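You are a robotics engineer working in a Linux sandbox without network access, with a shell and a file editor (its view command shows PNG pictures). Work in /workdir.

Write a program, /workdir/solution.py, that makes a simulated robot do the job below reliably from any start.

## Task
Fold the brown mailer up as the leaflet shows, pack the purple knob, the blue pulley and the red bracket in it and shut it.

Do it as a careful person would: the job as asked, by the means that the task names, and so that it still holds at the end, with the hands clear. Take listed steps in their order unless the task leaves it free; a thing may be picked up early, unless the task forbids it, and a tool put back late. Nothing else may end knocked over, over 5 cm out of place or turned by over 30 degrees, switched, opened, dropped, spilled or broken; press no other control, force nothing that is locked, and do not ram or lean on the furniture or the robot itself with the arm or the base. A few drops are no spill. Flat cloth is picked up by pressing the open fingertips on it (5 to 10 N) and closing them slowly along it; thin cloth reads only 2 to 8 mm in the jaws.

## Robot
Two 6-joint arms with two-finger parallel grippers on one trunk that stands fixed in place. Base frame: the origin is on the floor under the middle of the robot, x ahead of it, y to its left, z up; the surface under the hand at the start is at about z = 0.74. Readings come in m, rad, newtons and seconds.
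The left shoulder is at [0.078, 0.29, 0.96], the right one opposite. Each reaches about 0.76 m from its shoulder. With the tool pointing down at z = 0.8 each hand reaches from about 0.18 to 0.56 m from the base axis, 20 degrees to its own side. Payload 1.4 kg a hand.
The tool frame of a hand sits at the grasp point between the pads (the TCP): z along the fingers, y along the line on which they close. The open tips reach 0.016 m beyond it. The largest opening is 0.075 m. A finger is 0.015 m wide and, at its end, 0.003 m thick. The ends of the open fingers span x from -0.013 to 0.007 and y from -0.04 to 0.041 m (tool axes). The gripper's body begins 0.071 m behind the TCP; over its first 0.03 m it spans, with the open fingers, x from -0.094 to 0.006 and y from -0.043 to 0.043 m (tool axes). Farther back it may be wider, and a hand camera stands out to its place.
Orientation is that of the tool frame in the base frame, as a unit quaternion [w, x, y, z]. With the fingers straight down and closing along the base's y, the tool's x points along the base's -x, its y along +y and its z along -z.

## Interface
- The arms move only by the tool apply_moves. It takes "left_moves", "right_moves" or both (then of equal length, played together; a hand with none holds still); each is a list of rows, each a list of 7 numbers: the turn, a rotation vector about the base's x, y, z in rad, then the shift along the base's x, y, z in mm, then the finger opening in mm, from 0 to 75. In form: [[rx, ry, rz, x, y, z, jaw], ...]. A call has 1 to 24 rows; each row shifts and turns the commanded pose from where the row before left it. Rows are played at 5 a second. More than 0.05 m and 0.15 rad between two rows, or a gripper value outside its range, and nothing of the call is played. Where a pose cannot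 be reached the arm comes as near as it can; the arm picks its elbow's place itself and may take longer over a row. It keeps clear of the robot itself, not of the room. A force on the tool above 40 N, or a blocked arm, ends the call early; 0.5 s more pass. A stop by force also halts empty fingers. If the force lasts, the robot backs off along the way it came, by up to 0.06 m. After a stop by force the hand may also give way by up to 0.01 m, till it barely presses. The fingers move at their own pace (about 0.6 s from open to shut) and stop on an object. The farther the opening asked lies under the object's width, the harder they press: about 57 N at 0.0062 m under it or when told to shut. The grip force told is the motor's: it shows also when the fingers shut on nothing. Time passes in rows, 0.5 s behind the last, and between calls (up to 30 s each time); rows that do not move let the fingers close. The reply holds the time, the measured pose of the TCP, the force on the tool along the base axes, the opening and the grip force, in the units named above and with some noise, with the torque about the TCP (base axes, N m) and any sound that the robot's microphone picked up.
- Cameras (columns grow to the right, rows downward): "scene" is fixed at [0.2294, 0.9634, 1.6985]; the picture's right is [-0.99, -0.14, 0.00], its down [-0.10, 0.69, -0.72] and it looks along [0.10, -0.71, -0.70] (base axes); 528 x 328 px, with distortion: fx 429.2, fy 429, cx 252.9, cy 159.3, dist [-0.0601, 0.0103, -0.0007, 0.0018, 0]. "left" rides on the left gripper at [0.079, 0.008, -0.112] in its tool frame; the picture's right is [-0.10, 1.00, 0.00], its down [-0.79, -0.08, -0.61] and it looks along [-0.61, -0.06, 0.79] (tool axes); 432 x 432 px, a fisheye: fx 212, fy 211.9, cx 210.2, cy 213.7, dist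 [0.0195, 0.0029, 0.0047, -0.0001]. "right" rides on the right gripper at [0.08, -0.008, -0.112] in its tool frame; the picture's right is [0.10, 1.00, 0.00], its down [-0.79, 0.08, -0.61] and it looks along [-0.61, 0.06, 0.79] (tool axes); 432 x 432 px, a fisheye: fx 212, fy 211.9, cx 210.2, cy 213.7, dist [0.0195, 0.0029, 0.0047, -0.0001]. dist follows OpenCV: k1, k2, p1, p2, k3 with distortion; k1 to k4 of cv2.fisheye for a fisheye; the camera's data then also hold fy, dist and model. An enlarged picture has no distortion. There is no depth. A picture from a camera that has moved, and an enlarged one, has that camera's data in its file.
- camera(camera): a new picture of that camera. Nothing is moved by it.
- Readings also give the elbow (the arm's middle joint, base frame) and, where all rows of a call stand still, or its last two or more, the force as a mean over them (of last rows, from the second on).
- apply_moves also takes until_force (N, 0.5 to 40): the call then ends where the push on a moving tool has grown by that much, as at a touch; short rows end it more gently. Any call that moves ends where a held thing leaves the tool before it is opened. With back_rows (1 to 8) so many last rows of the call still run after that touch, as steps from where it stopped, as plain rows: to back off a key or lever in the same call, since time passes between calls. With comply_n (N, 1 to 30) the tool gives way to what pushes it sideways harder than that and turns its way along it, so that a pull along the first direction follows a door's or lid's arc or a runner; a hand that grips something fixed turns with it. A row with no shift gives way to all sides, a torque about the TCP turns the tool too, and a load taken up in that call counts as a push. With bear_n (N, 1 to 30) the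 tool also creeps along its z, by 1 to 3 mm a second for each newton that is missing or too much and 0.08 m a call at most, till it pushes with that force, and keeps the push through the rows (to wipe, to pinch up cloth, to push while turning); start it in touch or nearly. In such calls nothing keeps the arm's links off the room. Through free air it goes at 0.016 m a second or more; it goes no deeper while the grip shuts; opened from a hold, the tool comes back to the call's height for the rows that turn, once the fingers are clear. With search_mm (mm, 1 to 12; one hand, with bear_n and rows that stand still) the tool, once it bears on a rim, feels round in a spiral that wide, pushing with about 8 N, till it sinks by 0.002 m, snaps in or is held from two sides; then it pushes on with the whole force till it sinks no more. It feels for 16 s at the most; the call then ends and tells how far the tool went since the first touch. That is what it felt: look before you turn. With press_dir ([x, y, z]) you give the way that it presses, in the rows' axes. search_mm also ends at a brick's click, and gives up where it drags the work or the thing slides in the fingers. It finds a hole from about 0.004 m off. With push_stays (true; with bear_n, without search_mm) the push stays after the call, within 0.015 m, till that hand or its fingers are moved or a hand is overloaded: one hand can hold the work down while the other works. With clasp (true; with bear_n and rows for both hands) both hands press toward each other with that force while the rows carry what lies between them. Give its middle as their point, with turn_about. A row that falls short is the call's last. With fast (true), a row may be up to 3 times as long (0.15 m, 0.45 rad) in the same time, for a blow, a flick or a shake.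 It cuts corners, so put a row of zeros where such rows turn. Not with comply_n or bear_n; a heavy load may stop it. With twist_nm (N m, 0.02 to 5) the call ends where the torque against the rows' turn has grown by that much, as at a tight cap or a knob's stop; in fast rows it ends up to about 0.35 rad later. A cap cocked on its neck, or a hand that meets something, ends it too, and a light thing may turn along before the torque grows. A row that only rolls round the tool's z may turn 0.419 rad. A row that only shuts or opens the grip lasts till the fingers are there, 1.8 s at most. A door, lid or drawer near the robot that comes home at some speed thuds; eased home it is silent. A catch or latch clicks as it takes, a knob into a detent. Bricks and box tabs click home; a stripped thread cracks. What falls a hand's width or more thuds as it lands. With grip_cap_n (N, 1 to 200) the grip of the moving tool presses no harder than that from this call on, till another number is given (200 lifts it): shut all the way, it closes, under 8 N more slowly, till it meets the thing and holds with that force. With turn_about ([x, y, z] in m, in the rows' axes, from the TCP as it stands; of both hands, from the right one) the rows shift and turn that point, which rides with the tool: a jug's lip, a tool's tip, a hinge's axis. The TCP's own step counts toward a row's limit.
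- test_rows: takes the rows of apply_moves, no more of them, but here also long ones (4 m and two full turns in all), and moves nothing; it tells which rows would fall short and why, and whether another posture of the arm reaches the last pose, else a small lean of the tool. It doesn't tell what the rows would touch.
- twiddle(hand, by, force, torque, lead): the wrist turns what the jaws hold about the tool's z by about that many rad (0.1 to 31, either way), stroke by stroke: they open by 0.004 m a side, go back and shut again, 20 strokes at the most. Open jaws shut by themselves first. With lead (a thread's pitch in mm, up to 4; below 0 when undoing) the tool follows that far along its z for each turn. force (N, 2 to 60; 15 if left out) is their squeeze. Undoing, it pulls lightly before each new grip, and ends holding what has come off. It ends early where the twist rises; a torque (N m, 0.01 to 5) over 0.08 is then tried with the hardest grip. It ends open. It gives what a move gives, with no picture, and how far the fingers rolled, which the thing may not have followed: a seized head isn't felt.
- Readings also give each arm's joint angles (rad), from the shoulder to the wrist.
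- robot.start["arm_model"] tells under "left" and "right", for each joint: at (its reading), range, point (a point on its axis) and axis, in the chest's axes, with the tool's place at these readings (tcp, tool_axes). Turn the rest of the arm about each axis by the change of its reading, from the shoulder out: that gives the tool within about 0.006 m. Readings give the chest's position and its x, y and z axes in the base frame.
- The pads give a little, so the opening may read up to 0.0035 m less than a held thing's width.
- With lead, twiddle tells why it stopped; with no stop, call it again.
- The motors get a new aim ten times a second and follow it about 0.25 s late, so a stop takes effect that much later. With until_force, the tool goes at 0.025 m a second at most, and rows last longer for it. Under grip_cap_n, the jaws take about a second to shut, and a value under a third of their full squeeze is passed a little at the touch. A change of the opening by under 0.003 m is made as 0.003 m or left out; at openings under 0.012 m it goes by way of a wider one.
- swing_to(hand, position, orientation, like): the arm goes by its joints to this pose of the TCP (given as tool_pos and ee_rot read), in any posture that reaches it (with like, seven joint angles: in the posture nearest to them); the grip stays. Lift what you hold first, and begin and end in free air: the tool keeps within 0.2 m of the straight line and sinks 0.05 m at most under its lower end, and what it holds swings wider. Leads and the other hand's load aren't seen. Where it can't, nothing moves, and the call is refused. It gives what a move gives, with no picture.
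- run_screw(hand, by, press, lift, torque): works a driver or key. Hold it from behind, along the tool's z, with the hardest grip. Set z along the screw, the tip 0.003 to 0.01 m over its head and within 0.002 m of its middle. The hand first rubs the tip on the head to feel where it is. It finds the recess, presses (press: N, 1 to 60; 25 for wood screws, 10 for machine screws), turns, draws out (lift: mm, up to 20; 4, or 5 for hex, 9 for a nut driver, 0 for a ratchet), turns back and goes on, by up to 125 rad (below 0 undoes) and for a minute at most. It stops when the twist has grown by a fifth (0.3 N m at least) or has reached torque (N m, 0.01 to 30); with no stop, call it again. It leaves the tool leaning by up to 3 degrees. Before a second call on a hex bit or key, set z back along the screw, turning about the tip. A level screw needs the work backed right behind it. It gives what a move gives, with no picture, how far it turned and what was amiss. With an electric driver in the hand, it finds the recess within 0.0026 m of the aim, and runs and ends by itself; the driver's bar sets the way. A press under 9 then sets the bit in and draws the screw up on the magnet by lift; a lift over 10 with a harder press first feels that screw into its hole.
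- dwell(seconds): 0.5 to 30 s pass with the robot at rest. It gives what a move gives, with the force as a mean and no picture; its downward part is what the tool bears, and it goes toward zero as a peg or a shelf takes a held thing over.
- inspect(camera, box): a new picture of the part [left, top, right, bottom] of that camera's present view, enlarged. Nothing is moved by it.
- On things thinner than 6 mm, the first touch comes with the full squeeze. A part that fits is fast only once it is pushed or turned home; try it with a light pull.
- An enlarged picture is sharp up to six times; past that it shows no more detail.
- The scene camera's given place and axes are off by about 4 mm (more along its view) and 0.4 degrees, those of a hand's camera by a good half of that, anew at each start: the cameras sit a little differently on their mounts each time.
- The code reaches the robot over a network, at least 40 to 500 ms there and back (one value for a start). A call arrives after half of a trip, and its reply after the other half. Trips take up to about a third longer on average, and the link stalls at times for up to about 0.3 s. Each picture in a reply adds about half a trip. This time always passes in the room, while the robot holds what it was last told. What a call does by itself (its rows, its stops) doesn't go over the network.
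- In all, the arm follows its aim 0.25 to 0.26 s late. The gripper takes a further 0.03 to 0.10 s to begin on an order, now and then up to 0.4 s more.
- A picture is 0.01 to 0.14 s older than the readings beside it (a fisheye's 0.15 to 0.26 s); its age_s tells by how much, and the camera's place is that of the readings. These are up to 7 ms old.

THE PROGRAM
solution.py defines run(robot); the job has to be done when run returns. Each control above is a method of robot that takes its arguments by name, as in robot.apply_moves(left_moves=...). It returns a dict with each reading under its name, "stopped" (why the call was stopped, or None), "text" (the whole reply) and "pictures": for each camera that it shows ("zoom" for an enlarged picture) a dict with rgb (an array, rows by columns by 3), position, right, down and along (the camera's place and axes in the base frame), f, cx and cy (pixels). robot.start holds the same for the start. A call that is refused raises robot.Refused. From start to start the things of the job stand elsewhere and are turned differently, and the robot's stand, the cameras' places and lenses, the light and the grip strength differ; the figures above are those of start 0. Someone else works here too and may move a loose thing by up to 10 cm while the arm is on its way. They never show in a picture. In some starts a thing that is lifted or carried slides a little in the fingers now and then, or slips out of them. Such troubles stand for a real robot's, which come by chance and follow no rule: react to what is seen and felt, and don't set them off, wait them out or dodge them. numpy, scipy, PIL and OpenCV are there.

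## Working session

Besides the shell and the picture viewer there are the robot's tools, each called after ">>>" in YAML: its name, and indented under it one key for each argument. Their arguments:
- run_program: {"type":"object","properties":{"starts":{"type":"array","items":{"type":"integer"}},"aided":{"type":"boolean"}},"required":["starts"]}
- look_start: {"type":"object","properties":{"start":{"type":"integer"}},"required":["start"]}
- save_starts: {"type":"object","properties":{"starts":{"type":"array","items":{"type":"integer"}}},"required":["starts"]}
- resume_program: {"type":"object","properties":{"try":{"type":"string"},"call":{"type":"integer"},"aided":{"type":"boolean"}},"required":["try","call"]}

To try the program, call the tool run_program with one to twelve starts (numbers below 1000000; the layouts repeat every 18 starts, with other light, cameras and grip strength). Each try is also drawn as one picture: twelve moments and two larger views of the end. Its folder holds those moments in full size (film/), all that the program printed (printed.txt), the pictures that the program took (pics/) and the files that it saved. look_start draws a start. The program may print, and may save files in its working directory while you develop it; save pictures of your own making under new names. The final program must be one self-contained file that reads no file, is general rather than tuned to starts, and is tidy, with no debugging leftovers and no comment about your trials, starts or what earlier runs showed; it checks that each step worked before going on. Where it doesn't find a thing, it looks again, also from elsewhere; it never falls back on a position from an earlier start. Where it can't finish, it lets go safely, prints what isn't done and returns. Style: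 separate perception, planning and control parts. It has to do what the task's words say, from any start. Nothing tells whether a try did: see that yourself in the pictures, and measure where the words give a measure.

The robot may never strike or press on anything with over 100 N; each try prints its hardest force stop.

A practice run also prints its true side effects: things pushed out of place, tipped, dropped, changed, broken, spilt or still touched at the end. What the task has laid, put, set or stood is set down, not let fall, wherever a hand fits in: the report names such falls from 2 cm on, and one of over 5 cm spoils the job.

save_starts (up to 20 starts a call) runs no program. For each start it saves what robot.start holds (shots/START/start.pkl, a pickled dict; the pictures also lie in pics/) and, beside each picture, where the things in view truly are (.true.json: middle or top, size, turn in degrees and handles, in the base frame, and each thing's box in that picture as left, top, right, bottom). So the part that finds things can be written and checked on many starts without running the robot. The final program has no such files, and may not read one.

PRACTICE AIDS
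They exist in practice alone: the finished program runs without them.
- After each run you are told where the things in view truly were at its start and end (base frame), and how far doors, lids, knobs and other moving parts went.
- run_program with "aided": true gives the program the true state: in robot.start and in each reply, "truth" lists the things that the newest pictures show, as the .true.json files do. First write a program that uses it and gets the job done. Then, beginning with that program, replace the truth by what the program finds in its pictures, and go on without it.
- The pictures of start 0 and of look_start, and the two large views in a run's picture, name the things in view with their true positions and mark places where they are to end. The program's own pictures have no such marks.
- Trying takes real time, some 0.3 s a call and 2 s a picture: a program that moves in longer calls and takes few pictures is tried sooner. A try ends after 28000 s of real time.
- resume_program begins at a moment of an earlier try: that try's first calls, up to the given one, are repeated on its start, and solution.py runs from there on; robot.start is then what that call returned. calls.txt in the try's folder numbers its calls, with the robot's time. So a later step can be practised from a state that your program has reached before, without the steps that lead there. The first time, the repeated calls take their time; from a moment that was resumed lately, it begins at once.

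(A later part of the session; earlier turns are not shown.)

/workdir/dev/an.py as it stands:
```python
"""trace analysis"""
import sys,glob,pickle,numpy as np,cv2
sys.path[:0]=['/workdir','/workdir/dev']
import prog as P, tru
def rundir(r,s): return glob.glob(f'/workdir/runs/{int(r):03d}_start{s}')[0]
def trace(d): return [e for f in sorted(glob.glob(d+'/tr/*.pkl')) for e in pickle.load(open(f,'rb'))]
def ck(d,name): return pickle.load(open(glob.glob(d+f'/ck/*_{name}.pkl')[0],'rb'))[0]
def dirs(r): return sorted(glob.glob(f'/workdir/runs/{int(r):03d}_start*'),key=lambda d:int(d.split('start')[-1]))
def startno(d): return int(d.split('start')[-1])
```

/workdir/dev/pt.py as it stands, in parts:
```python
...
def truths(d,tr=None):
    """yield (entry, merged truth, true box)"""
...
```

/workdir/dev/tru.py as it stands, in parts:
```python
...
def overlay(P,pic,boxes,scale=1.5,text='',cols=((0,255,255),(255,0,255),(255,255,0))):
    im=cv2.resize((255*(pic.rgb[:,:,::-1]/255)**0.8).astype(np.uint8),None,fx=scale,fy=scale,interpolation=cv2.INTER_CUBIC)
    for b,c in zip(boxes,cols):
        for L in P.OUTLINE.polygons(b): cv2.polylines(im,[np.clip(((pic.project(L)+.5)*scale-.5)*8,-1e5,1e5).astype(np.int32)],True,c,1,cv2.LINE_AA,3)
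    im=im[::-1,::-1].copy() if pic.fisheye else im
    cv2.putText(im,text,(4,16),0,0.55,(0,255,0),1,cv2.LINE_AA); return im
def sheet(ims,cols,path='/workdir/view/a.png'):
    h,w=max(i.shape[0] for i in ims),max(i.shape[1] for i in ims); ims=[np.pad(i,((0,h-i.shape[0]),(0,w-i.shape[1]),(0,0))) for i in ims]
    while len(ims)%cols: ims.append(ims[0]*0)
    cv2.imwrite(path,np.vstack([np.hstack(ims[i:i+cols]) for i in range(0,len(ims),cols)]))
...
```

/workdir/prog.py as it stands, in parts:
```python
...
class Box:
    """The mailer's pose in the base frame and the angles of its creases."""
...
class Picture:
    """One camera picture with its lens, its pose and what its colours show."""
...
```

```bash
cd /workdir && python3 dev/pt.py 63 17 50 178 | grep -v -E 'pick|grip:|put_aside|set_down' | cut -c1-150 | grep -E 'LOOK|#| [A-Za-z]+-?[0-9]+(/[0-9-]+)? .*\|' | head -60; echo; python3 dev/pt.py 63 0 70 185 | grep -v -E 'pick|grip:|put_aside|set_down' | cut -c1-200 | tail -34
```

```text
50 64s pry_wing:1482 T(374,-90,2) d[-6,8,0,0,0,0] w13/17 |L e-3,0,-2 r1 w46.0
52 69s pry_wing:1484 T(374,-90,2) d[-6,9,0,0,0,-1] w34 |L e3,4,5 r1 w2.3
56 76s bring_to_place:1498 T(372,-92,1) d[-7,6,0,0,0,-1] |L e2,1,4 r1 w1.9 |R e-7,-5,0 r1 w0.0
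60 84s bring_to_place:1501 T(372,-92,1) d[-7,6,0,0,0,-1] B87/92 L10/6 w13/10 |L e6,7,1 r2 w2.3
62 87s bring_to_place:1502 T(373,-92,1) d[-7,6,0,0,0,-1] B49 L6 w21 |L e1,5,0 r1 w2.3
64 90s bring_to_place:1503 T(375,-94,2) d[-5,4,1,0,0,0] |L e1,4,1 r1 w2.3 |R e1,0,3 r0 w0.0
66 92s bring_to_place:1507 T(389,-100,1) d[-6,0,0,0,0,1] L4 |L e-1,2,1 r1 w2.3 |R e-2,1,1 r0 w0.0
67 92s LOOK bring_to_place:1509 T(388,-100,1) d[-8,8,1,0,0,0] fit 98 0.88
69 97s crease_back:1522 T(389,-100,0) d[-7,8,0,0,0,0] |L e-1,2,1 r1 w2.3 |R e-7,-5,-1 r1 w0.0
71 99s crease_back:1523 T(389,-100,0) d[-7,8,0,0,0,0] B87/94 L6/3 w6 |L e3,3,0 r1 w2.3
73 103s crease_back:1524 T(388,-100,0) d[-8,8,0,0,0,-1] |L e3,3,-1 r1 w2.3 |R e-2,1,-1 r0 w0.0
75 105s crease_back:1528 T(387,-106,-0) d[-9,2,0,0,0,-1] B134 L-1/3 w1 |L e-3,-1,0 r1 w2.3 |R e-2,2,1 r0 w0.0
77 108s crease_back:1536 T(387,-106,-0) d[-9,2,0,0,0,-1] |L e-4,-1,-1 r1 w2.3 |R e-1,1,0 r0 w0.0
79 111s crease_back:1538 T(379,-110,-2) d[-17,-2,0,0,0,-3] B137 be-4/0 beR-4/0 |L e-4,-2,1 r1 w2.3 |R e-4,-1,-2 r0 w0.0
81 113s crease_back:1538 T(379,-110,-2) d[-17,-2,0,0,0,-3] B141 be-10/0 beR-10/0 |L e-3,-2,2 r1 w2.3 |R e-5,-1,-2 r1 w0.0
83 115s crease_back:1538 T(379,-110,-2) d[-18,-2,0,0,0,-3] B144 be-17/0 beR-17/0 |L e-2,-2,3 r1 w2.3 |R e-6,-1,-2 r1 w0.0
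85 118s crease_back:1538 T(379,-110,-2) d[-17,-2,0,0,0,-3] B148 w-3 be-25/0 beR-25/0 |L e0,-1,6 r3 w2.3 |R e-7,-3,-2 r2 w0.0
88 130s crease_back:1541 T(379,-110,-3) d[-17,-2,0,0,0,-4] B143/136 L-7/3 w1 |L e-6,-2,-3 r1 w2.3 |R e0,0,1 r0 w0.0
90 133s crease_back:1544 T(382,-106,-5) d[-14,2,4,-2,0,-5] B90 L-1/3 w7/0 be-22/0 |L e-1,-1,0 r0 w2.3 |R e-2,1,-1 r0 w0.0
92 135s crease_back:1546 T(382,-106,-4) d[-14,2,4,-2,0,-5] |L e-1,-2,0 r0 w2.3 |R e-2,0,-1 r0 w0.0
93 135s LOOK crease_back:1546 T(382,-106,-4) d[-7,-1,4,-2,0,-1] be-22/0 beR-24/0 fit 113 0.81
   # 93 STEP folding the back wall True
95 139s fold_front:1556 T(396,-86,25) d[8,-4,4,1,3,8] B74/70 w1/8 |L e-1,1,-6 r1 w2.3 |R e-1,1,-3 r1 w46.0
96 139s LOOK fold_front:1560 T(396,-86,25) d[0,12,-2,0,0,0] w1/7 be-22/0 beR-24/0 fit 118 0.81
98 143s fork_front:1587 T(396,-86,25) d[0,12,-2,0,0,0] |L e0,1,-6 r1 w2.3 |R e-1,1,-4 r0 w46.0
99 143s LOOK fork_front:1588 T(396,-86,25) d[-2,10,0,0,0,0] w1/7 be-22/0 beR-24/0 fit 107 0.79
101 146s fork_front:1591 T(396,-86,25) d[-2,10,0,0,0,0] |L e0,1,-6 r1 w2.3 |R e0,1,-3 r1 w46.0
103 148s fork_front:1592 T(402,-84,26) d[-2,10,4,0,4,1] F7/14 B90/84 |L e1,1,-6 r1 w2.3 |R e-1,1,8 r2 w2.7
105 153s fold_front:1570 T(394,-95,1) d[-1,5,0,0,0,1] F87 B84 |L e2,1,1 r2 w2.3 |R e5,-1,2 r2 w2.7
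107 154s fold_front:1571 T(394,-95,1) d[-1,5,0,0,0,1] |L e2,1,1 r2 w2.3 |R e5,-2,2 r2 w2.7
109 156s fold_front:1572 T(394,-95,1) d[-1,5,0,0,0,1] w3/7 |L e0,0,0 r0 w30.0 |R e5,-2,2 r2 w2.7
   # 109 STEP folding the front wall True
111 158s fold_first:1698 T(395,-95,1) d[0,5,0,0,0,1] |L e-1,-1,-1 r0 w30.0 |R e5,-2,2 r2 w2.7
112 158s LOOK fold_first:1698 T(395,-95,1) d[-3,6,0,0,0,0] F87/82 be-22/0 beR-22/0 fit 147 0.90
116 165s fold_ear:1622 T(394,-95,1) d[-3,6,0,0,0,0] |L e-2,1,-1 r1 w0.0 |R e0,-1,0 r1 w2.7
118 170s fold_ear:1623 T(395,-95,1) d[-3,6,0,0,0,0] fe158/152 |L e-4,1,-2 r1 w0.0 |R e0,0,0 r1 w2.7
120 173s fold_ear:1624 T(395,-95,1) d[-3,6,0,0,0,0] fe87 |L e1,-1,0 r0 w0.0 |R e0,0,0 r1 w2.7
122 177s fold_ear:1622 T(394,-95,1) d[-3,6,0,0,0,0] |L e1,-1,3 r0 w0.0 |R e0,0,0 r1 w2.7
124 183s fold_ear:1623 T(394,-95,1) d[-3,6,0,0,0,0] B77/83 be146/152 |L e4,-1,4 r1 w0.0 |R e0,0,0 r1 w2.7
126 185s fold_ear:1624 T(395,-95,1) d[-3,6,0,0,0,0] be80/85 |L e-2,0,-1 r0 w0.0 |R e0,0,0 r1 w2.7
128 190s fold_first:1707 T(395,-95,1) d[-3,6,0,0,0,0] |L e-1,-1,1 r0 w0.0 |R e0,0,0 r1 w2.7
129 190s LOOK fold_first:1707 T(395,-95,1) d[-4,8,0,0,0,0] be80/85 beR-22/0 fit 132 0.85
131 195s get_under_flap:1644 T(390,-96,1) d[-13,7,-5,0,0,0] F63 B81/76 beR-11/0 |L e-3,-1,-2 r1 w0.0 |R e2,0,2 r1 w2.7
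133 197s get_under_flap:1645 T(390,-96,1) d[-13,7,-5,0,0,0] |L e-3,0,-3 r1 w0.0 |R e2,0,2 r1 w2.7
135 199s get_under_flap:1646 T(396,-93,1) d[-2,10,0,0,0,0] F87 o19/28 t8/0 i7/0 beR-16/0 |L e-6,2,-5 r2 w0.0 |R e2,1,0 r1 w2.7
137 201s fold_first:1712 T(397,-94,1) d[-2,9,0,0,0,0] F90 o38/46 |L e-3,-1,-1 r1 w0.0 |R e3,0,0 r1 w2.7
139 205s fold_first:1714 T(397,-94,1) d[-2,9,0,0,0,0] o16 t1 i1 |L e0,0,2 r0 w0.0 |R e3,1,0 r1 w2.7
141 208s nudge_back:1657 T(397,-94,1) d[-2,9,0,0,0,0] |L e1,-2,2 r0 w0.0 |R e3,1,0 r1 w2.7
143 212s nudge_back:1658 T(397,-94,1) d[-2,9,0,0,0,0] B91 L6 w18/7 o9/18 |L e0,0,-1 r0 w0.0 |R e3,1,0 r1 w2.7
145 214s nudge_back:1659 T(397,-94,1) d[-2,9,1,0,0,0] L1 w8 |L e-2,1,-5 r1 w0.0 |R e3,1,0 r1 w2.7
147 217s fold_first:1717 T(397,-94,1) d[-2,9,0,0,0,0] |L e0,-1,0 r1 w0.0 |R e3,1,0 r1 w2.7
148 217s LOOK fold_first:1717 T(397,-94,1) d[-4,8,0,0,0,0] be79/85 beR-16/0 fit 139 0.94
150 223s fold_first:1718 T(397,-94,1) d[-4,8,0,0,0,0] o22/11 |L e-4,0,-3 r1 w0.0 |R e3,0,0 r1 w2.7
152 227s roll:1663 T(397,-94,1) d[-4,8,0,0,0,0] B84/90 o85/90 t6/0 i6/0 be89/85 |L e-1,-2,1 r1 w0.0 |R e3,1,0 r1 w2.7
154 230s roll:1664 T(397,-94,1) d[-4,8,0,0,0,0] o90 t80/90 i13/0 fe90/85 |L e-2,-1,-2 r1 w64.2 |R e3,1,0 r1 w2.7
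156 232s roll:1667 T(397,-94,1) d[-4,8,0,0,0,0] t98/90 i48/60 be92/85 |L e0,0,6 r0 w30.4 |R e3,1,0 r1 w2.7
158 235s roll:1674 T(397,-94,1) d[-4,8,0,0,0,0] i58 |L e0,0,-1 r0 w33.8 |R e3,1,0 r1 w2.7
160 237s roll:1675 T(397,-94,1) d[-4,8,0,0,0,0] t69/75 i111/105 |L e2,0,-1 r0 w8.4 |R e3,0,0 r1 w2.7
162 239s roll:1678 T(397,-94,1) d[-4,8,0,0,0,0] i107 |L e0,-2,0 r0 w30.4 |R e3,0,0 r1 w2.7
164 245s lock:1688 T(397,-94,1) d[-4,8,0,0,0,0] |L e-5,1,-4 r1 w0.0 |R e3,0,0 r1 w2.7

133 178s fold_front:1571 T(396,-8,1) d[1,-8,0,0,0,1] F88 B85 beR-13/0 |L e1,-1,1 r1 w2.0 |R e2,-1,-5 r2 w2.0
135 180s fold_front:1572 T(396,-8,1) d[1,-8,0,0,0,1] w5/9 |L e-1,0,0 r0 w29.9 |R e2,-1,-5 r2 w2.0
   # 135 STEP folding the front wall True
135 180s folding the front wall T(396,-8,1) d[1,-8,0,0,0,1]
137 182s fold_first:1698 T(396,-8,1) d[1,-8,0,0,0,1] |L e-1,-1,1 r0 w29.9 |R e2,-1,-5 r2 w2.0
138 182s LOOK fold_first:1698 T(396,-8,1) d[1,-8,0,0,0,0] F88/81 be-13/0 beR-13/0 fit 123 0.88
140 184s fold_first:1704 T(396,-8,1) d[1,-8,0,0,0,0] |R e-1,1,0 r1 w2.0
142 188s fold_ear:1622 T(396,-8,1) d[1,-8,0,0,0,1] |L e-4,0,-2 r0 w0.0 |R e-1,1,-1 r0 w2.0
144 193s fold_ear:1623 T(396,-8,1) d[1,-8,0,0,0,1] fe160/152 |L e-4,1,-2 r1 w0.0 |R e-1,1,-1 r0 w2.0
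146 195s fold_ear:1624 T(396,-8,1) d[1,-8,0,0,0,1] fe88 |L e1,-1,1 r0 w0.0 |R e-1,1,-1 r0 w2.0
148 199s fold_ear:1622 T(396,-8,1) d[1,-8,0,0,0,1] |L e-2,-1,2 r0 w0.0 |R e-1,1,-1 r0 w2.0
150 205s fold_ear:1623 T(395,-8,1) d[0,-8,0,0,0,1] B72/85 be144/152 |L e5,-1,6 r1 w0.0 |R e-1,1,-1 r1 w2.0
152 206s fold_ear:1624 T(395,-8,1) d[0,-8,0,0,0,1] be78/85 |L e-3,-1,0 r0 w0.0 |R e-1,1,-1 r1 w2.0
154 211s fold_first:1707 T(395,-8,1) d[0,-8,0,0,0,1] |L e0,-2,2 r0 w0.0 |R e-1,1,-1 r1 w2.0
155 211s LOOK fold_first:1707 T(395,-8,1) d[0,-4,0,0,0,1] F87/79 be78/85 beR-13/0 fit 160 0.93
157 216s get_under_flap:1644 T(392,-6,1) d[-7,-3,-3,0,0,1] F64 beR-7/0 |L e-3,-3,-1 r1 w0.0 |R e2,2,3 r1 w2.0
159 217s get_under_flap:1645 T(392,-7,1) d[-7,-4,-3,-1,-1,0] |L e-3,1,-6 r1 w0.0 |R e2,1,3 r1 w2.0
161 219s get_under_flap:1646 T(397,-5,1) d[2,-2,1,0,0,0] F87/79 o20/28 t8/0 i7/0 |L e-6,1,-5 r2 w0.0 |R e0,2,0 r1 w2.0
163 221s fold_first:1712 T(397,-5,1) d[2,-2,0,0,0,0] F91 o39/46 |L e-5,-2,-2 r1 w0.0 |R e2,2,0 r1 w2.0
165 224s fold_first:1714 T(397,-5,1) d[2,-2,0,0,0,0] o16 t1 i1 |L e1,-1,2 r0 w0.0 |R e2,2,0 r1 w2.0
167 227s nudge_back:1657 T(397,-5,1) d[2,-2,0,0,0,0] |L e-2,-1,-3 r1 w0.0 |R e2,2,0 r1 w2.0
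169 230s nudge_back:1658 T(397,-5,1) d[2,-2,0,0,0,0] B91 L6 w23/9 o8/18 |L e-1,0,-1 r0 w0.0 |R e2,2,0 r1 w2.0
171 232s nudge_back:1659 T(397,-5,1) d[2,-2,1,1,0,0] B88 L1 w12/9 |L e-1,0,0 r0 w0.0 |R e2,2,0 r1 w2.0
173 235s fold_first:1717 T(397,-5,1) d[2,-2,0,0,0,0] |L e0,0,0 r0 w0.0 |R e2,2,0 r1 w2.0
174 235s LOOK fold_first:1717 T(397,-5,1) d[0,-4,0,0,0,0] F91/80 be78/85 beR-9/0 fit 140 0.94
176 241s fold_first:1718 T(397,-5,1) d[0,-5,0,0,0,0] o23/12 |L e-1,0,0 r1 w0.0 |R e2,2,0 r1 w2.0
178 244s roll:1663 T(397,-5,1) d[0,-4,0,0,0,0] B81/88 o86/90 t6/0 i6/0 be89/85 |L e-1,-2,2 r0 w0.0 |R e2,2,0 r1 w2.0
180 247s roll:1664 T(397,-5,1) d[0,-5,0,0,0,0] o88 t74/90 i20/0 |L e-3,-2,-1 r0 w64.3 |R e2,2,0 r1 w2.0
182 249s roll:1667 T(397,-5,1) d[0,-5,0,0,0,0] B86 t98/90 i52/60 |L e0,2,4 r1 w29.2 |R e2,2,0 r1 w2.0
   # 183 test_rows stop None heard None left hand would fall short: row 5 (row 5: the arm would meet the other arm; short by 0.005 m and 0.0 rad; another posture of the arm reaches the last pose)
183 249s roll:1674 T(397,-5,1) d[0,-5,0,0,0,0] |L e0,2,4 r1 w29.2 |R e2,2,0 r1 w2.0
   # 183 SETBACK Setback('an arm would meet the robot or the other arm')
   # 184 test_rows stop None heard None right hand would fall short: row 1, 2 (row 1: the arm would meet the other arm; short by 0.008 m and 0.017 rad; another posture of the arm reaches the last pose
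184 249s withdraw:1334 T(397,-5,1) d[0,-5,0,0,0,0] |L e0,2,4 r1 w29.2 |R e2,2,0 r1 w2.0
```

```bash
cd /workdir && python3 dev/pt.py 63 12 56 76 | cut -c1-150; python3 dev/pt.py 63 10 20 140 | grep -v -E 'put_aside|set_down|calibrate'| cut -c1-170
```

```text
   # 56 STEP making room True
56 71s making room T(355,-9,37) d[7,1,0,0,0,0]
58 73s pry_wing:1469 T(355,-9,37) d[7,1,0,0,0,0] |L e1,0,1 r0 w46.1 |R e-3,2,-4 r1 w0.0
60 73s LOOK pry_wing:1471 T(355,-9,37) d[8,-1,0,0,0,0] fit 193 0.97
62 77s pry_wing:1479 T(355,-9,37) d[8,-1,0,0,0,0] |L e-4,3,-1 r1 w46.1 |R e-9,-1,-6 r2 w0.0
64 81s pry_wing:1482 T(357,-9,35) d[9,-2,0,0,0,-2] w5/17 |L e-3,2,0 r1 w46.1
66 86s pry_wing:1484 T(359,-11,34) d[9,-5,0,0,0,-3] w-0/35 |L e7,15,-10 r4 w0.0
   # 66 SETBACK Setback('the left hand missed the wing: it closed to 0.0 mm')
68 89s withdraw:1334 T(360,-17,33) d[6,-10,1,0,0,-3] w6/35 |L e-3,2,-2 r0 w29.9 |R e-1,0,1 r0 w29.9
70 93s recover:2037 T(360,-17,33) d[6,-11,0,0,0,-3] |L e0,0,-1 r0 w29.9 |R e-2,-1,-4 r1 w29.9
72 93s LOOK recover:2037 T(360,-17,33) d[6,1,0,0,0,0] fit 326 1.00
74 98s pry_wing:1469 T(360,-17,33) d[6,1,1,0,0,0] |L e1,-2,-2 r0 w44.9 |R e1,0,1 r0 w0.0
76 98s LOOK pry_wing:1471 T(360,-17,33) d[8,-1,1,0,0,0] fit 195 0.97
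   # 28 STEP finding the mailer and the parts True
28 24s finding the mailer and the parts T(277,174,5) d[8,-4,0,0,0,0]
30 29s make_room:1998 T(277,174,5) d[9,-4,0,0,0,0] |L e-1,1,0 r0 w0.0 |R e-1,0,-1 r0 w0.0
32 34s pick:1793 T(277,174,5) d[9,-4,0,0,0,0] |L e-1,0,-2 r0 w64.1
35 35s pick:1796 T(277,174,5) d[9,-4,0,0,0,0] |L e0,0,-2 r0 w64.1
37 39s search_part:1432 T(277,174,5) d[8,-4,0,0,0,0] |L e-1,0,-2 r0 w73.1 |R e-1,1,-1 r0 w75.1
41 44s pick:1793 T(277,174,5) d[9,-4,0,0,0,0] |L e-2,0,-2 r0 w63.2
44 48s grip:1809 T(277,174,5) d[8,-4,0,0,0,0] |L e-2,1,0 r0 w43.8
53 61s pick:1793 T(277,174,5) d[9,-4,0,0,0,0] |R e1,0,-1 r0 w64.4
56 64s grip:1809 T(277,174,5) d[9,-4,0,0,0,0] |R e1,0,-1 r0 w40.6
65 76s pick:1793 T(277,174,5) d[9,-4,0,0,0,0] |R e-2,-1,-2 r0 w63.5
68 80s grip:1809 T(277,174,5) d[9,-4,0,0,0,0] |R e-1,1,-2 r0 w0.0
   # 68 SETBACK Setback('the right hand missed the red bracket: it closed to 0.0 mm')
70 82s withdraw:1334 T(277,174,5) d[9,-4,0,0,0,0] |L e-2,2,-1 r1 w65.0 |R e2,1,0 r0 w30.2
72 87s recover:2037 T(277,174,5) d[8,-4,0,0,0,0] |L e0,0,1 r4 w65.0 |R e1,1,-2 r0 w30.2
74 87s LOOK recover:2037 T(277,174,5) d[10,-5,0,0,0,0] fit 261 0.93
76 91s make_room:1998 T(277,174,5) d[10,-5,0,0,0,0] |L e-1,1,-2 r0 w0.0 |R e0,-1,0 r0 w0.0
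78 94s pick:1793 T(277,174,5) d[10,-5,0,0,0,0] |R e-1,0,-3 r0 w64.1
81 96s pick:1803 T(277,174,5) d[10,-5,0,0,0,0] |R e1,2,-1 r0 w64.1
83 98s pick:1793 T(277,174,5) d[10,-5,0,0,0,0] |R e-1,-1,-1 r0 w64.1
86 101s grip:1809 T(277,174,5) d[10,-5,0,0,0,0] |R e-4,-3,-1 r1 w36.5
   # 93 STEP making room True
93 113s making room T(277,174,5) d[10,-5,0,0,0,0]
95 117s pry_wing:1469 T(277,174,5) d[10,-5,0,0,0,0] |L e1,2,0 r0 w0.0 |R e1,0,1 r0 w45.5
97 117s LOOK pry_wing:1471 T(277,174,5) d[9,-5,0,0,0,0] fit 208 0.99
99 120s pry_wing:1479 T(277,174,5) d[9,-5,0,0,0,0] |L e-6,3,-3 r1 w0.0 |R e0,-1,-1 r0 w45.5
101 125s pry_wing:1482 T(277,174,5) d[9,-5,0,0,0,0] wR22/17 |R e-2,-1,-4 r1 w45.5
103 130s pry_wing:1484 T(277,174,5) d[9,-5,0,0,0,0] wR35 |R e4,-3,2 r0 w2.0
107 136s bring_to_place:1498 T(275,176,5) d[7,-3,0,0,0,0] |L e-10,6,-3 r2 w0.0 |R e3,-1,3 r0 w2.0
   # 109 apply_moves stop stopped in row 21 (left hand): the force on the tool passed its limit at 40 N (the readings are from after the stop); the commanded pose is now 
109 141s bring_to_place:1501 T(273,176,3) d[5,-3,0,0,0,-1] B74/0 L18/0 wR16/35 |R e0,0,0 r0 w2.0
   # 109 SETBACK Setback('stopped in row 21 (left hand): the force on the tool passed its limit at 40 N (the readings are from after the stop); the commanded pose is now 
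111 143s withdraw:1334 T(222,190,-12) d[-45,15,0,0,0,-16] B31/0 L5/0 wR31/35 |L e-4,5,-3 r2 w29.6 |R e-3,0,0 r1 w30.2
113 145s recover:2037 T(222,190,-12) d[-45,15,0,0,0,-16] |L e-6,7,-4 r5 w29.6 |R e0,2,0 r2 w30.2
117 147s LOOK recover:2037 T(222,190,-12) d[10,-2,0,0,0,0] L5/0 fit 157 0.84
119 153s pinch_raised_wing:1491 T(222,194,-13) d[10,2,2,-1,0,-1] |R e1,0,1 r0 w2.0
121 157s bring_to_place:1498 T(224,193,-13) d[12,1,0,0,0,-1] B35 L0 |L e-7,0,-1 r2 w0.0 |R e1,0,1 r0 w2.0
   # 123 apply_moves stop stopped in row 14 (left hand): the force on the tool passed its limit at 43 N (the readings are from after the stop); the commanded pose is now 
123 161s bring_to_place:1501 T(221,205,-22) d[7,13,1,0,0,-10] B57/34 L31/0 wR10/30 |R e0,0,0 r0 w2.0
   # 123 SETBACK Setback('stopped in row 14 (left hand): the force on the tool passed its limit at 43 N (the readings are from after the stop); the commanded pose is now 
125 163s withdraw:1334 T(215,213,-23) d[-1,19,0,0,0,-11] B30/34 L13/0 wR30 |L e-4,3,-3 r2 w30.4 |R e3,-2,-1 r2 w30.2
127 165s recover:2037 T(215,213,-23) d[-1,19,0,0,0,-11] |L e-5,2,-7 r24 w30.4 |R e4,1,-1 r2 w30.2
131 167s LOOK recover:2037 T(215,213,-23) d[10,-1,0,0,0,0] B31/38 L12/0 fit 173 0.81
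   # 131 STEP folding the back wall False
131 167s folding the back wall T(215,213,-23) d[10,-1,0,0,0,0]
```

```bash
cd /workdir && python3 dev/pt.py 63 17 156 176 F,B,o,t,i,be,fe | cut -c1-150;  python3 dev/pt.py 63 12 76 84 w | cut -c1-150; python3 dev/pt.py 63 0 96 126 B,be | cut -c1-120 | head -14; ls runs/063_start17/film
```

```text
156 232s roll:1667 T(397,-94,1) d[-4,8,0,0,0,0] F91 B86/90 w8 o90 t98/90 i48/60 fe90/85 be92/85 beR-16/0 |L e0,0,6 r0 w30.4 |R e3,1,0 r1 w2.7
158 235s roll:1674 T(397,-94,1) d[-4,8,0,0,0,0] F91 B86/90 o90 t98/90 i58 fe90/85 be90/85 |L e0,0,-1 r0 w33.8 |R e3,1,0 r1 w2.7
160 237s roll:1675 T(397,-94,1) d[-4,8,0,0,0,0] F91 B86/90 o90 t69/75 i111/105 fe90 be90 |L e2,0,-1 r0 w8.4 |R e3,0,0 r1 w2.7
162 239s roll:1678 T(397,-94,1) d[-4,8,0,0,0,0] F91 B86/90 o90 t70/75 i107 fe90 be90 |L e0,-2,0 r0 w30.4 |R e3,0,0 r1 w2.7
164 245s lock:1688 T(397,-94,1) d[-4,8,0,0,0,0] F91 B86/90 o90 t70/75 i106 fe90 be90 |L e-5,1,-4 r1 w0.0 |R e3,0,0 r1 w2.7
166 247s lock:1689 T(397,-94,1) d[-4,8,0,0,0,0] F91 B86/90 o90 t70/75 i106 fe90 be90 |L e-1,-1,-3 r1 w0.0 |R e3,0,0 r1 w2.7
168 251s lock:1688 T(397,-94,1) d[-4,8,0,0,0,0] F91 B86/90 o90 t70/75 i106 fe90 be90 |L e-5,2,-4 r1 w0.0 |R e3,0,0 r1 w2.7
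170 253s lock:1689 T(397,-94,1) d[-4,8,0,0,0,0] F91 B86/90 o90 t70/75 i106 fe90 be90 |L e0,0,-1 r1 w0.0 |R e3,0,0 r1 w2.7
172 256s lock:1688 T(397,-94,1) d[-4,8,0,0,0,0] F91 B86/90 o90 t70/75 i106 fe90 be90 |L e-5,2,-5 r1 w0.0 |R e3,0,0 r1 w2.7
174 258s lock:1689 T(397,-94,1) d[-4,8,0,0,0,0] F91 B86/90 o90 t70/75 i106 fe90 be90 |L e-1,0,-1 r1 w0.0 |R e3,0,0 r1 w2.7
   # 174 SETBACK Setback('the tabs of the left wall did not click')
176 261s withdraw:1334 T(400,-94,1) d[-1,8,0,0,0,0] F83/93 B86/90 o90 t70/75 i106 fe90 be90 |L e0,-1,-1 r0 w30.0 |R e0,1,0 r0 w30.0
76 98s LOOK pry_wing:1471 T(360,-17,33) d[8,-1,1,0,0,0] w6 fit 195 0.97
78 101s pry_wing:1479 T(360,-17,33) d[8,-1,0,0,0,0] w6 |L e-2,2,-1 r1 w44.9 |R e-5,-2,-6 r2 w0.0
80 105s pry_wing:1482 T(361,-17,32) d[9,-1,0,0,0,-1] w39/17 |L e-2,0,-2 r1 w44.9
82 110s pry_wing:1484 T(362,-17,32) d[9,-2,1,0,0,-2] w45/35 |L e6,-4,4 r1 w0.0
   # 82 SETBACK Setback('the left hand missed the wing: it closed to 0.0 mm')
84 113s withdraw:1334 T(360,-25,32) d[4,-7,1,0,0,-1] w39/35 |L e0,2,-2 r1 w29.9 |R e-1,-1,-3 r0 w29.9
97 129s crease_back:1523 T(391,-15,1) d[-2,-6,0,0,0,0] B91 L3/-0 w5 be0 |L e2,0,-1 r1 w2.0
99 132s crease_back:1524 T(390,-15,1) d[-2,-6,0,0,0,0] B92 be0 |L e2,1,-2 r0 w2.0 |R e1,1,1 r1 w0.0
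101 134s crease_back:1528 T(387,-19,1) d[-6,-10,0,0,0,0] B135 L-2 w0 be-0 |L e-3,-2,0 r1 w2.0 |R e-1,2,0 r0 w0.0
103 137s crease_back:1536 T(386,-19,1) d[-6,-9,0,0,0,0] B136 be-2 |L e-4,-2,-1 r1 w2.0 |R e-1,1,-2 r0 w0.0
105 139s crease_back:1538 T(377,-23,-1) d[-16,-13,0,0,0,-2] B137 be-4/0 beR-4/0 |L e-6,-4,1 r2 w2.0 |R e-5,-4,-6 r1 w0.0
107 141s crease_back:1538 T(376,-23,-1) d[-16,-13,0,0,0,-2] B140 be-8/0 beR-8/0 |L e-4,-3,3 r2 w2.0 |R e-5,-4,-6 r1 w0.0
109 143s crease_back:1538 T(376,-23,-1) d[-16,-13,0,0,0,-2] B143 be-14/0 beR-14/0 |L e-3,-3,4 r2 w2.0 |R e-5,-4,-5 r1 w0
111 145s crease_back:1538 T(376,-23,-1) d[-16,-13,0,0,0,-3] B146 w-4/0 be-20/0 beR-20/0 |L e-1,-3,8 r4 w2.0 |R e-6,-5,-6
114 157s crease_back:1541 T(377,-23,-2) d[-16,-13,0,0,0,-3] B140/136 L-4/-0 w1 be-16/0 beR-16/0 |L e-7,-4,0 r2 w2.0 |R e
116 160s crease_back:1544 T(380,-15,-3) d[-12,-5,1,0,0,-4] B89 L-0 w6/0 be-13/0 |L e-2,0,0 r1 w2.0 |R e-2,1,-1 r0 w0.0
118 162s crease_back:1546 T(380,-14,-3) d[-12,-5,1,0,0,-4] B89 be-13/0 |L e-1,0,0 r1 w2.0 |R e-1,-1,-2 r0 w0.0
119 162s LOOK crease_back:1546 T(380,-14,-3) d[0,-9,1,0,0,0] B89 be-13/0 beR-16/0 fit 121 0.91
   # 119 STEP folding the back wall True
119 162s folding the back wall T(380,-14,-3) d[0,-9,1,0,0,0] B89 be-13/0
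00_0s.png
01_10s.png
02_38s.png
03_60s.png
04_87s.png
05_105s.png
06_133s.png
07_161s.png
08_208s.png
09_251s.png
10_313s.png
11_360s.png
```

```bash
cd /workdir && cat > dev/lk.py <<'EOF'
"""overlay of looks: lk.py RUN:START:CALL ... (yellow = belief, magenta = truth put in the belief's frame)"""
import sys; sys.path.insert(0,'/workdir/dev')
import an,tru,pt,numpy as np; P=an.P
def looks(d):
    raws=[]
    for e,m,tb in pt.truths(d):
        if e['kind']=='raw': raws.append(e)
        elif e['kind']=='look':
            pics=[P.Picture(r['data'],e['hands'][n]['camera']) for n,r in zip(e['eyes'],raws[-len(e['eyes']):])]
            yield e,pics,tb
if __name__=='__main__':
    ims=[]
    for a in sys.argv[1:]:
        r,s,c=map(int,a.split(':'))
        for e,pics,tb in looks(an.rundir(r,s)):
            if e['call']==c:
                bel=P.Box(*e['box'])
                for p in pics: ims.append(tru.overlay(P,p,[bel],2,a)[130:760,100:780])
    tru.sheet(ims,min(len(ims),3))
EOF
python3 dev/lk.py 63:9:163 63:13:136 && echo ok
```

```text
ok
```

View /workdir/view/a.png

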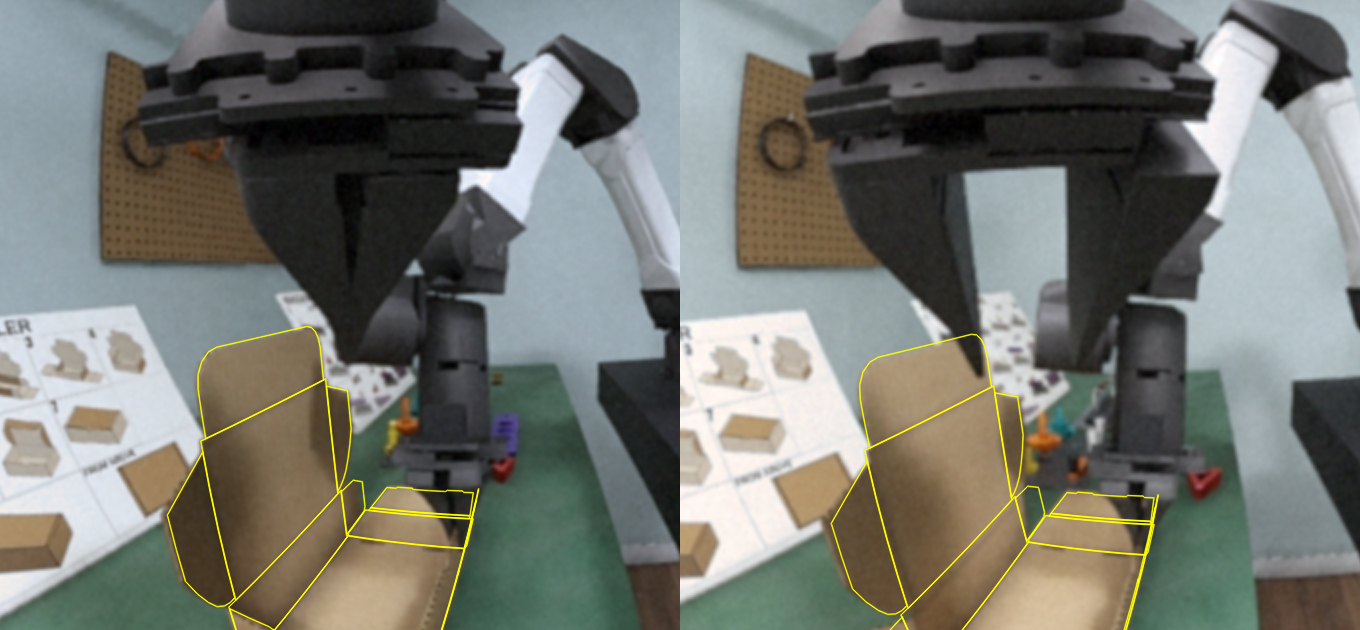

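```bash
cd /workdir && sed -i 's/\[130:760,100:780\]/[400:864,150:750]/' dev/lk.py && python3 dev/lk.py 63:9:163 63:13:136 63:9:195 && echo ok
```

```text
ok
```

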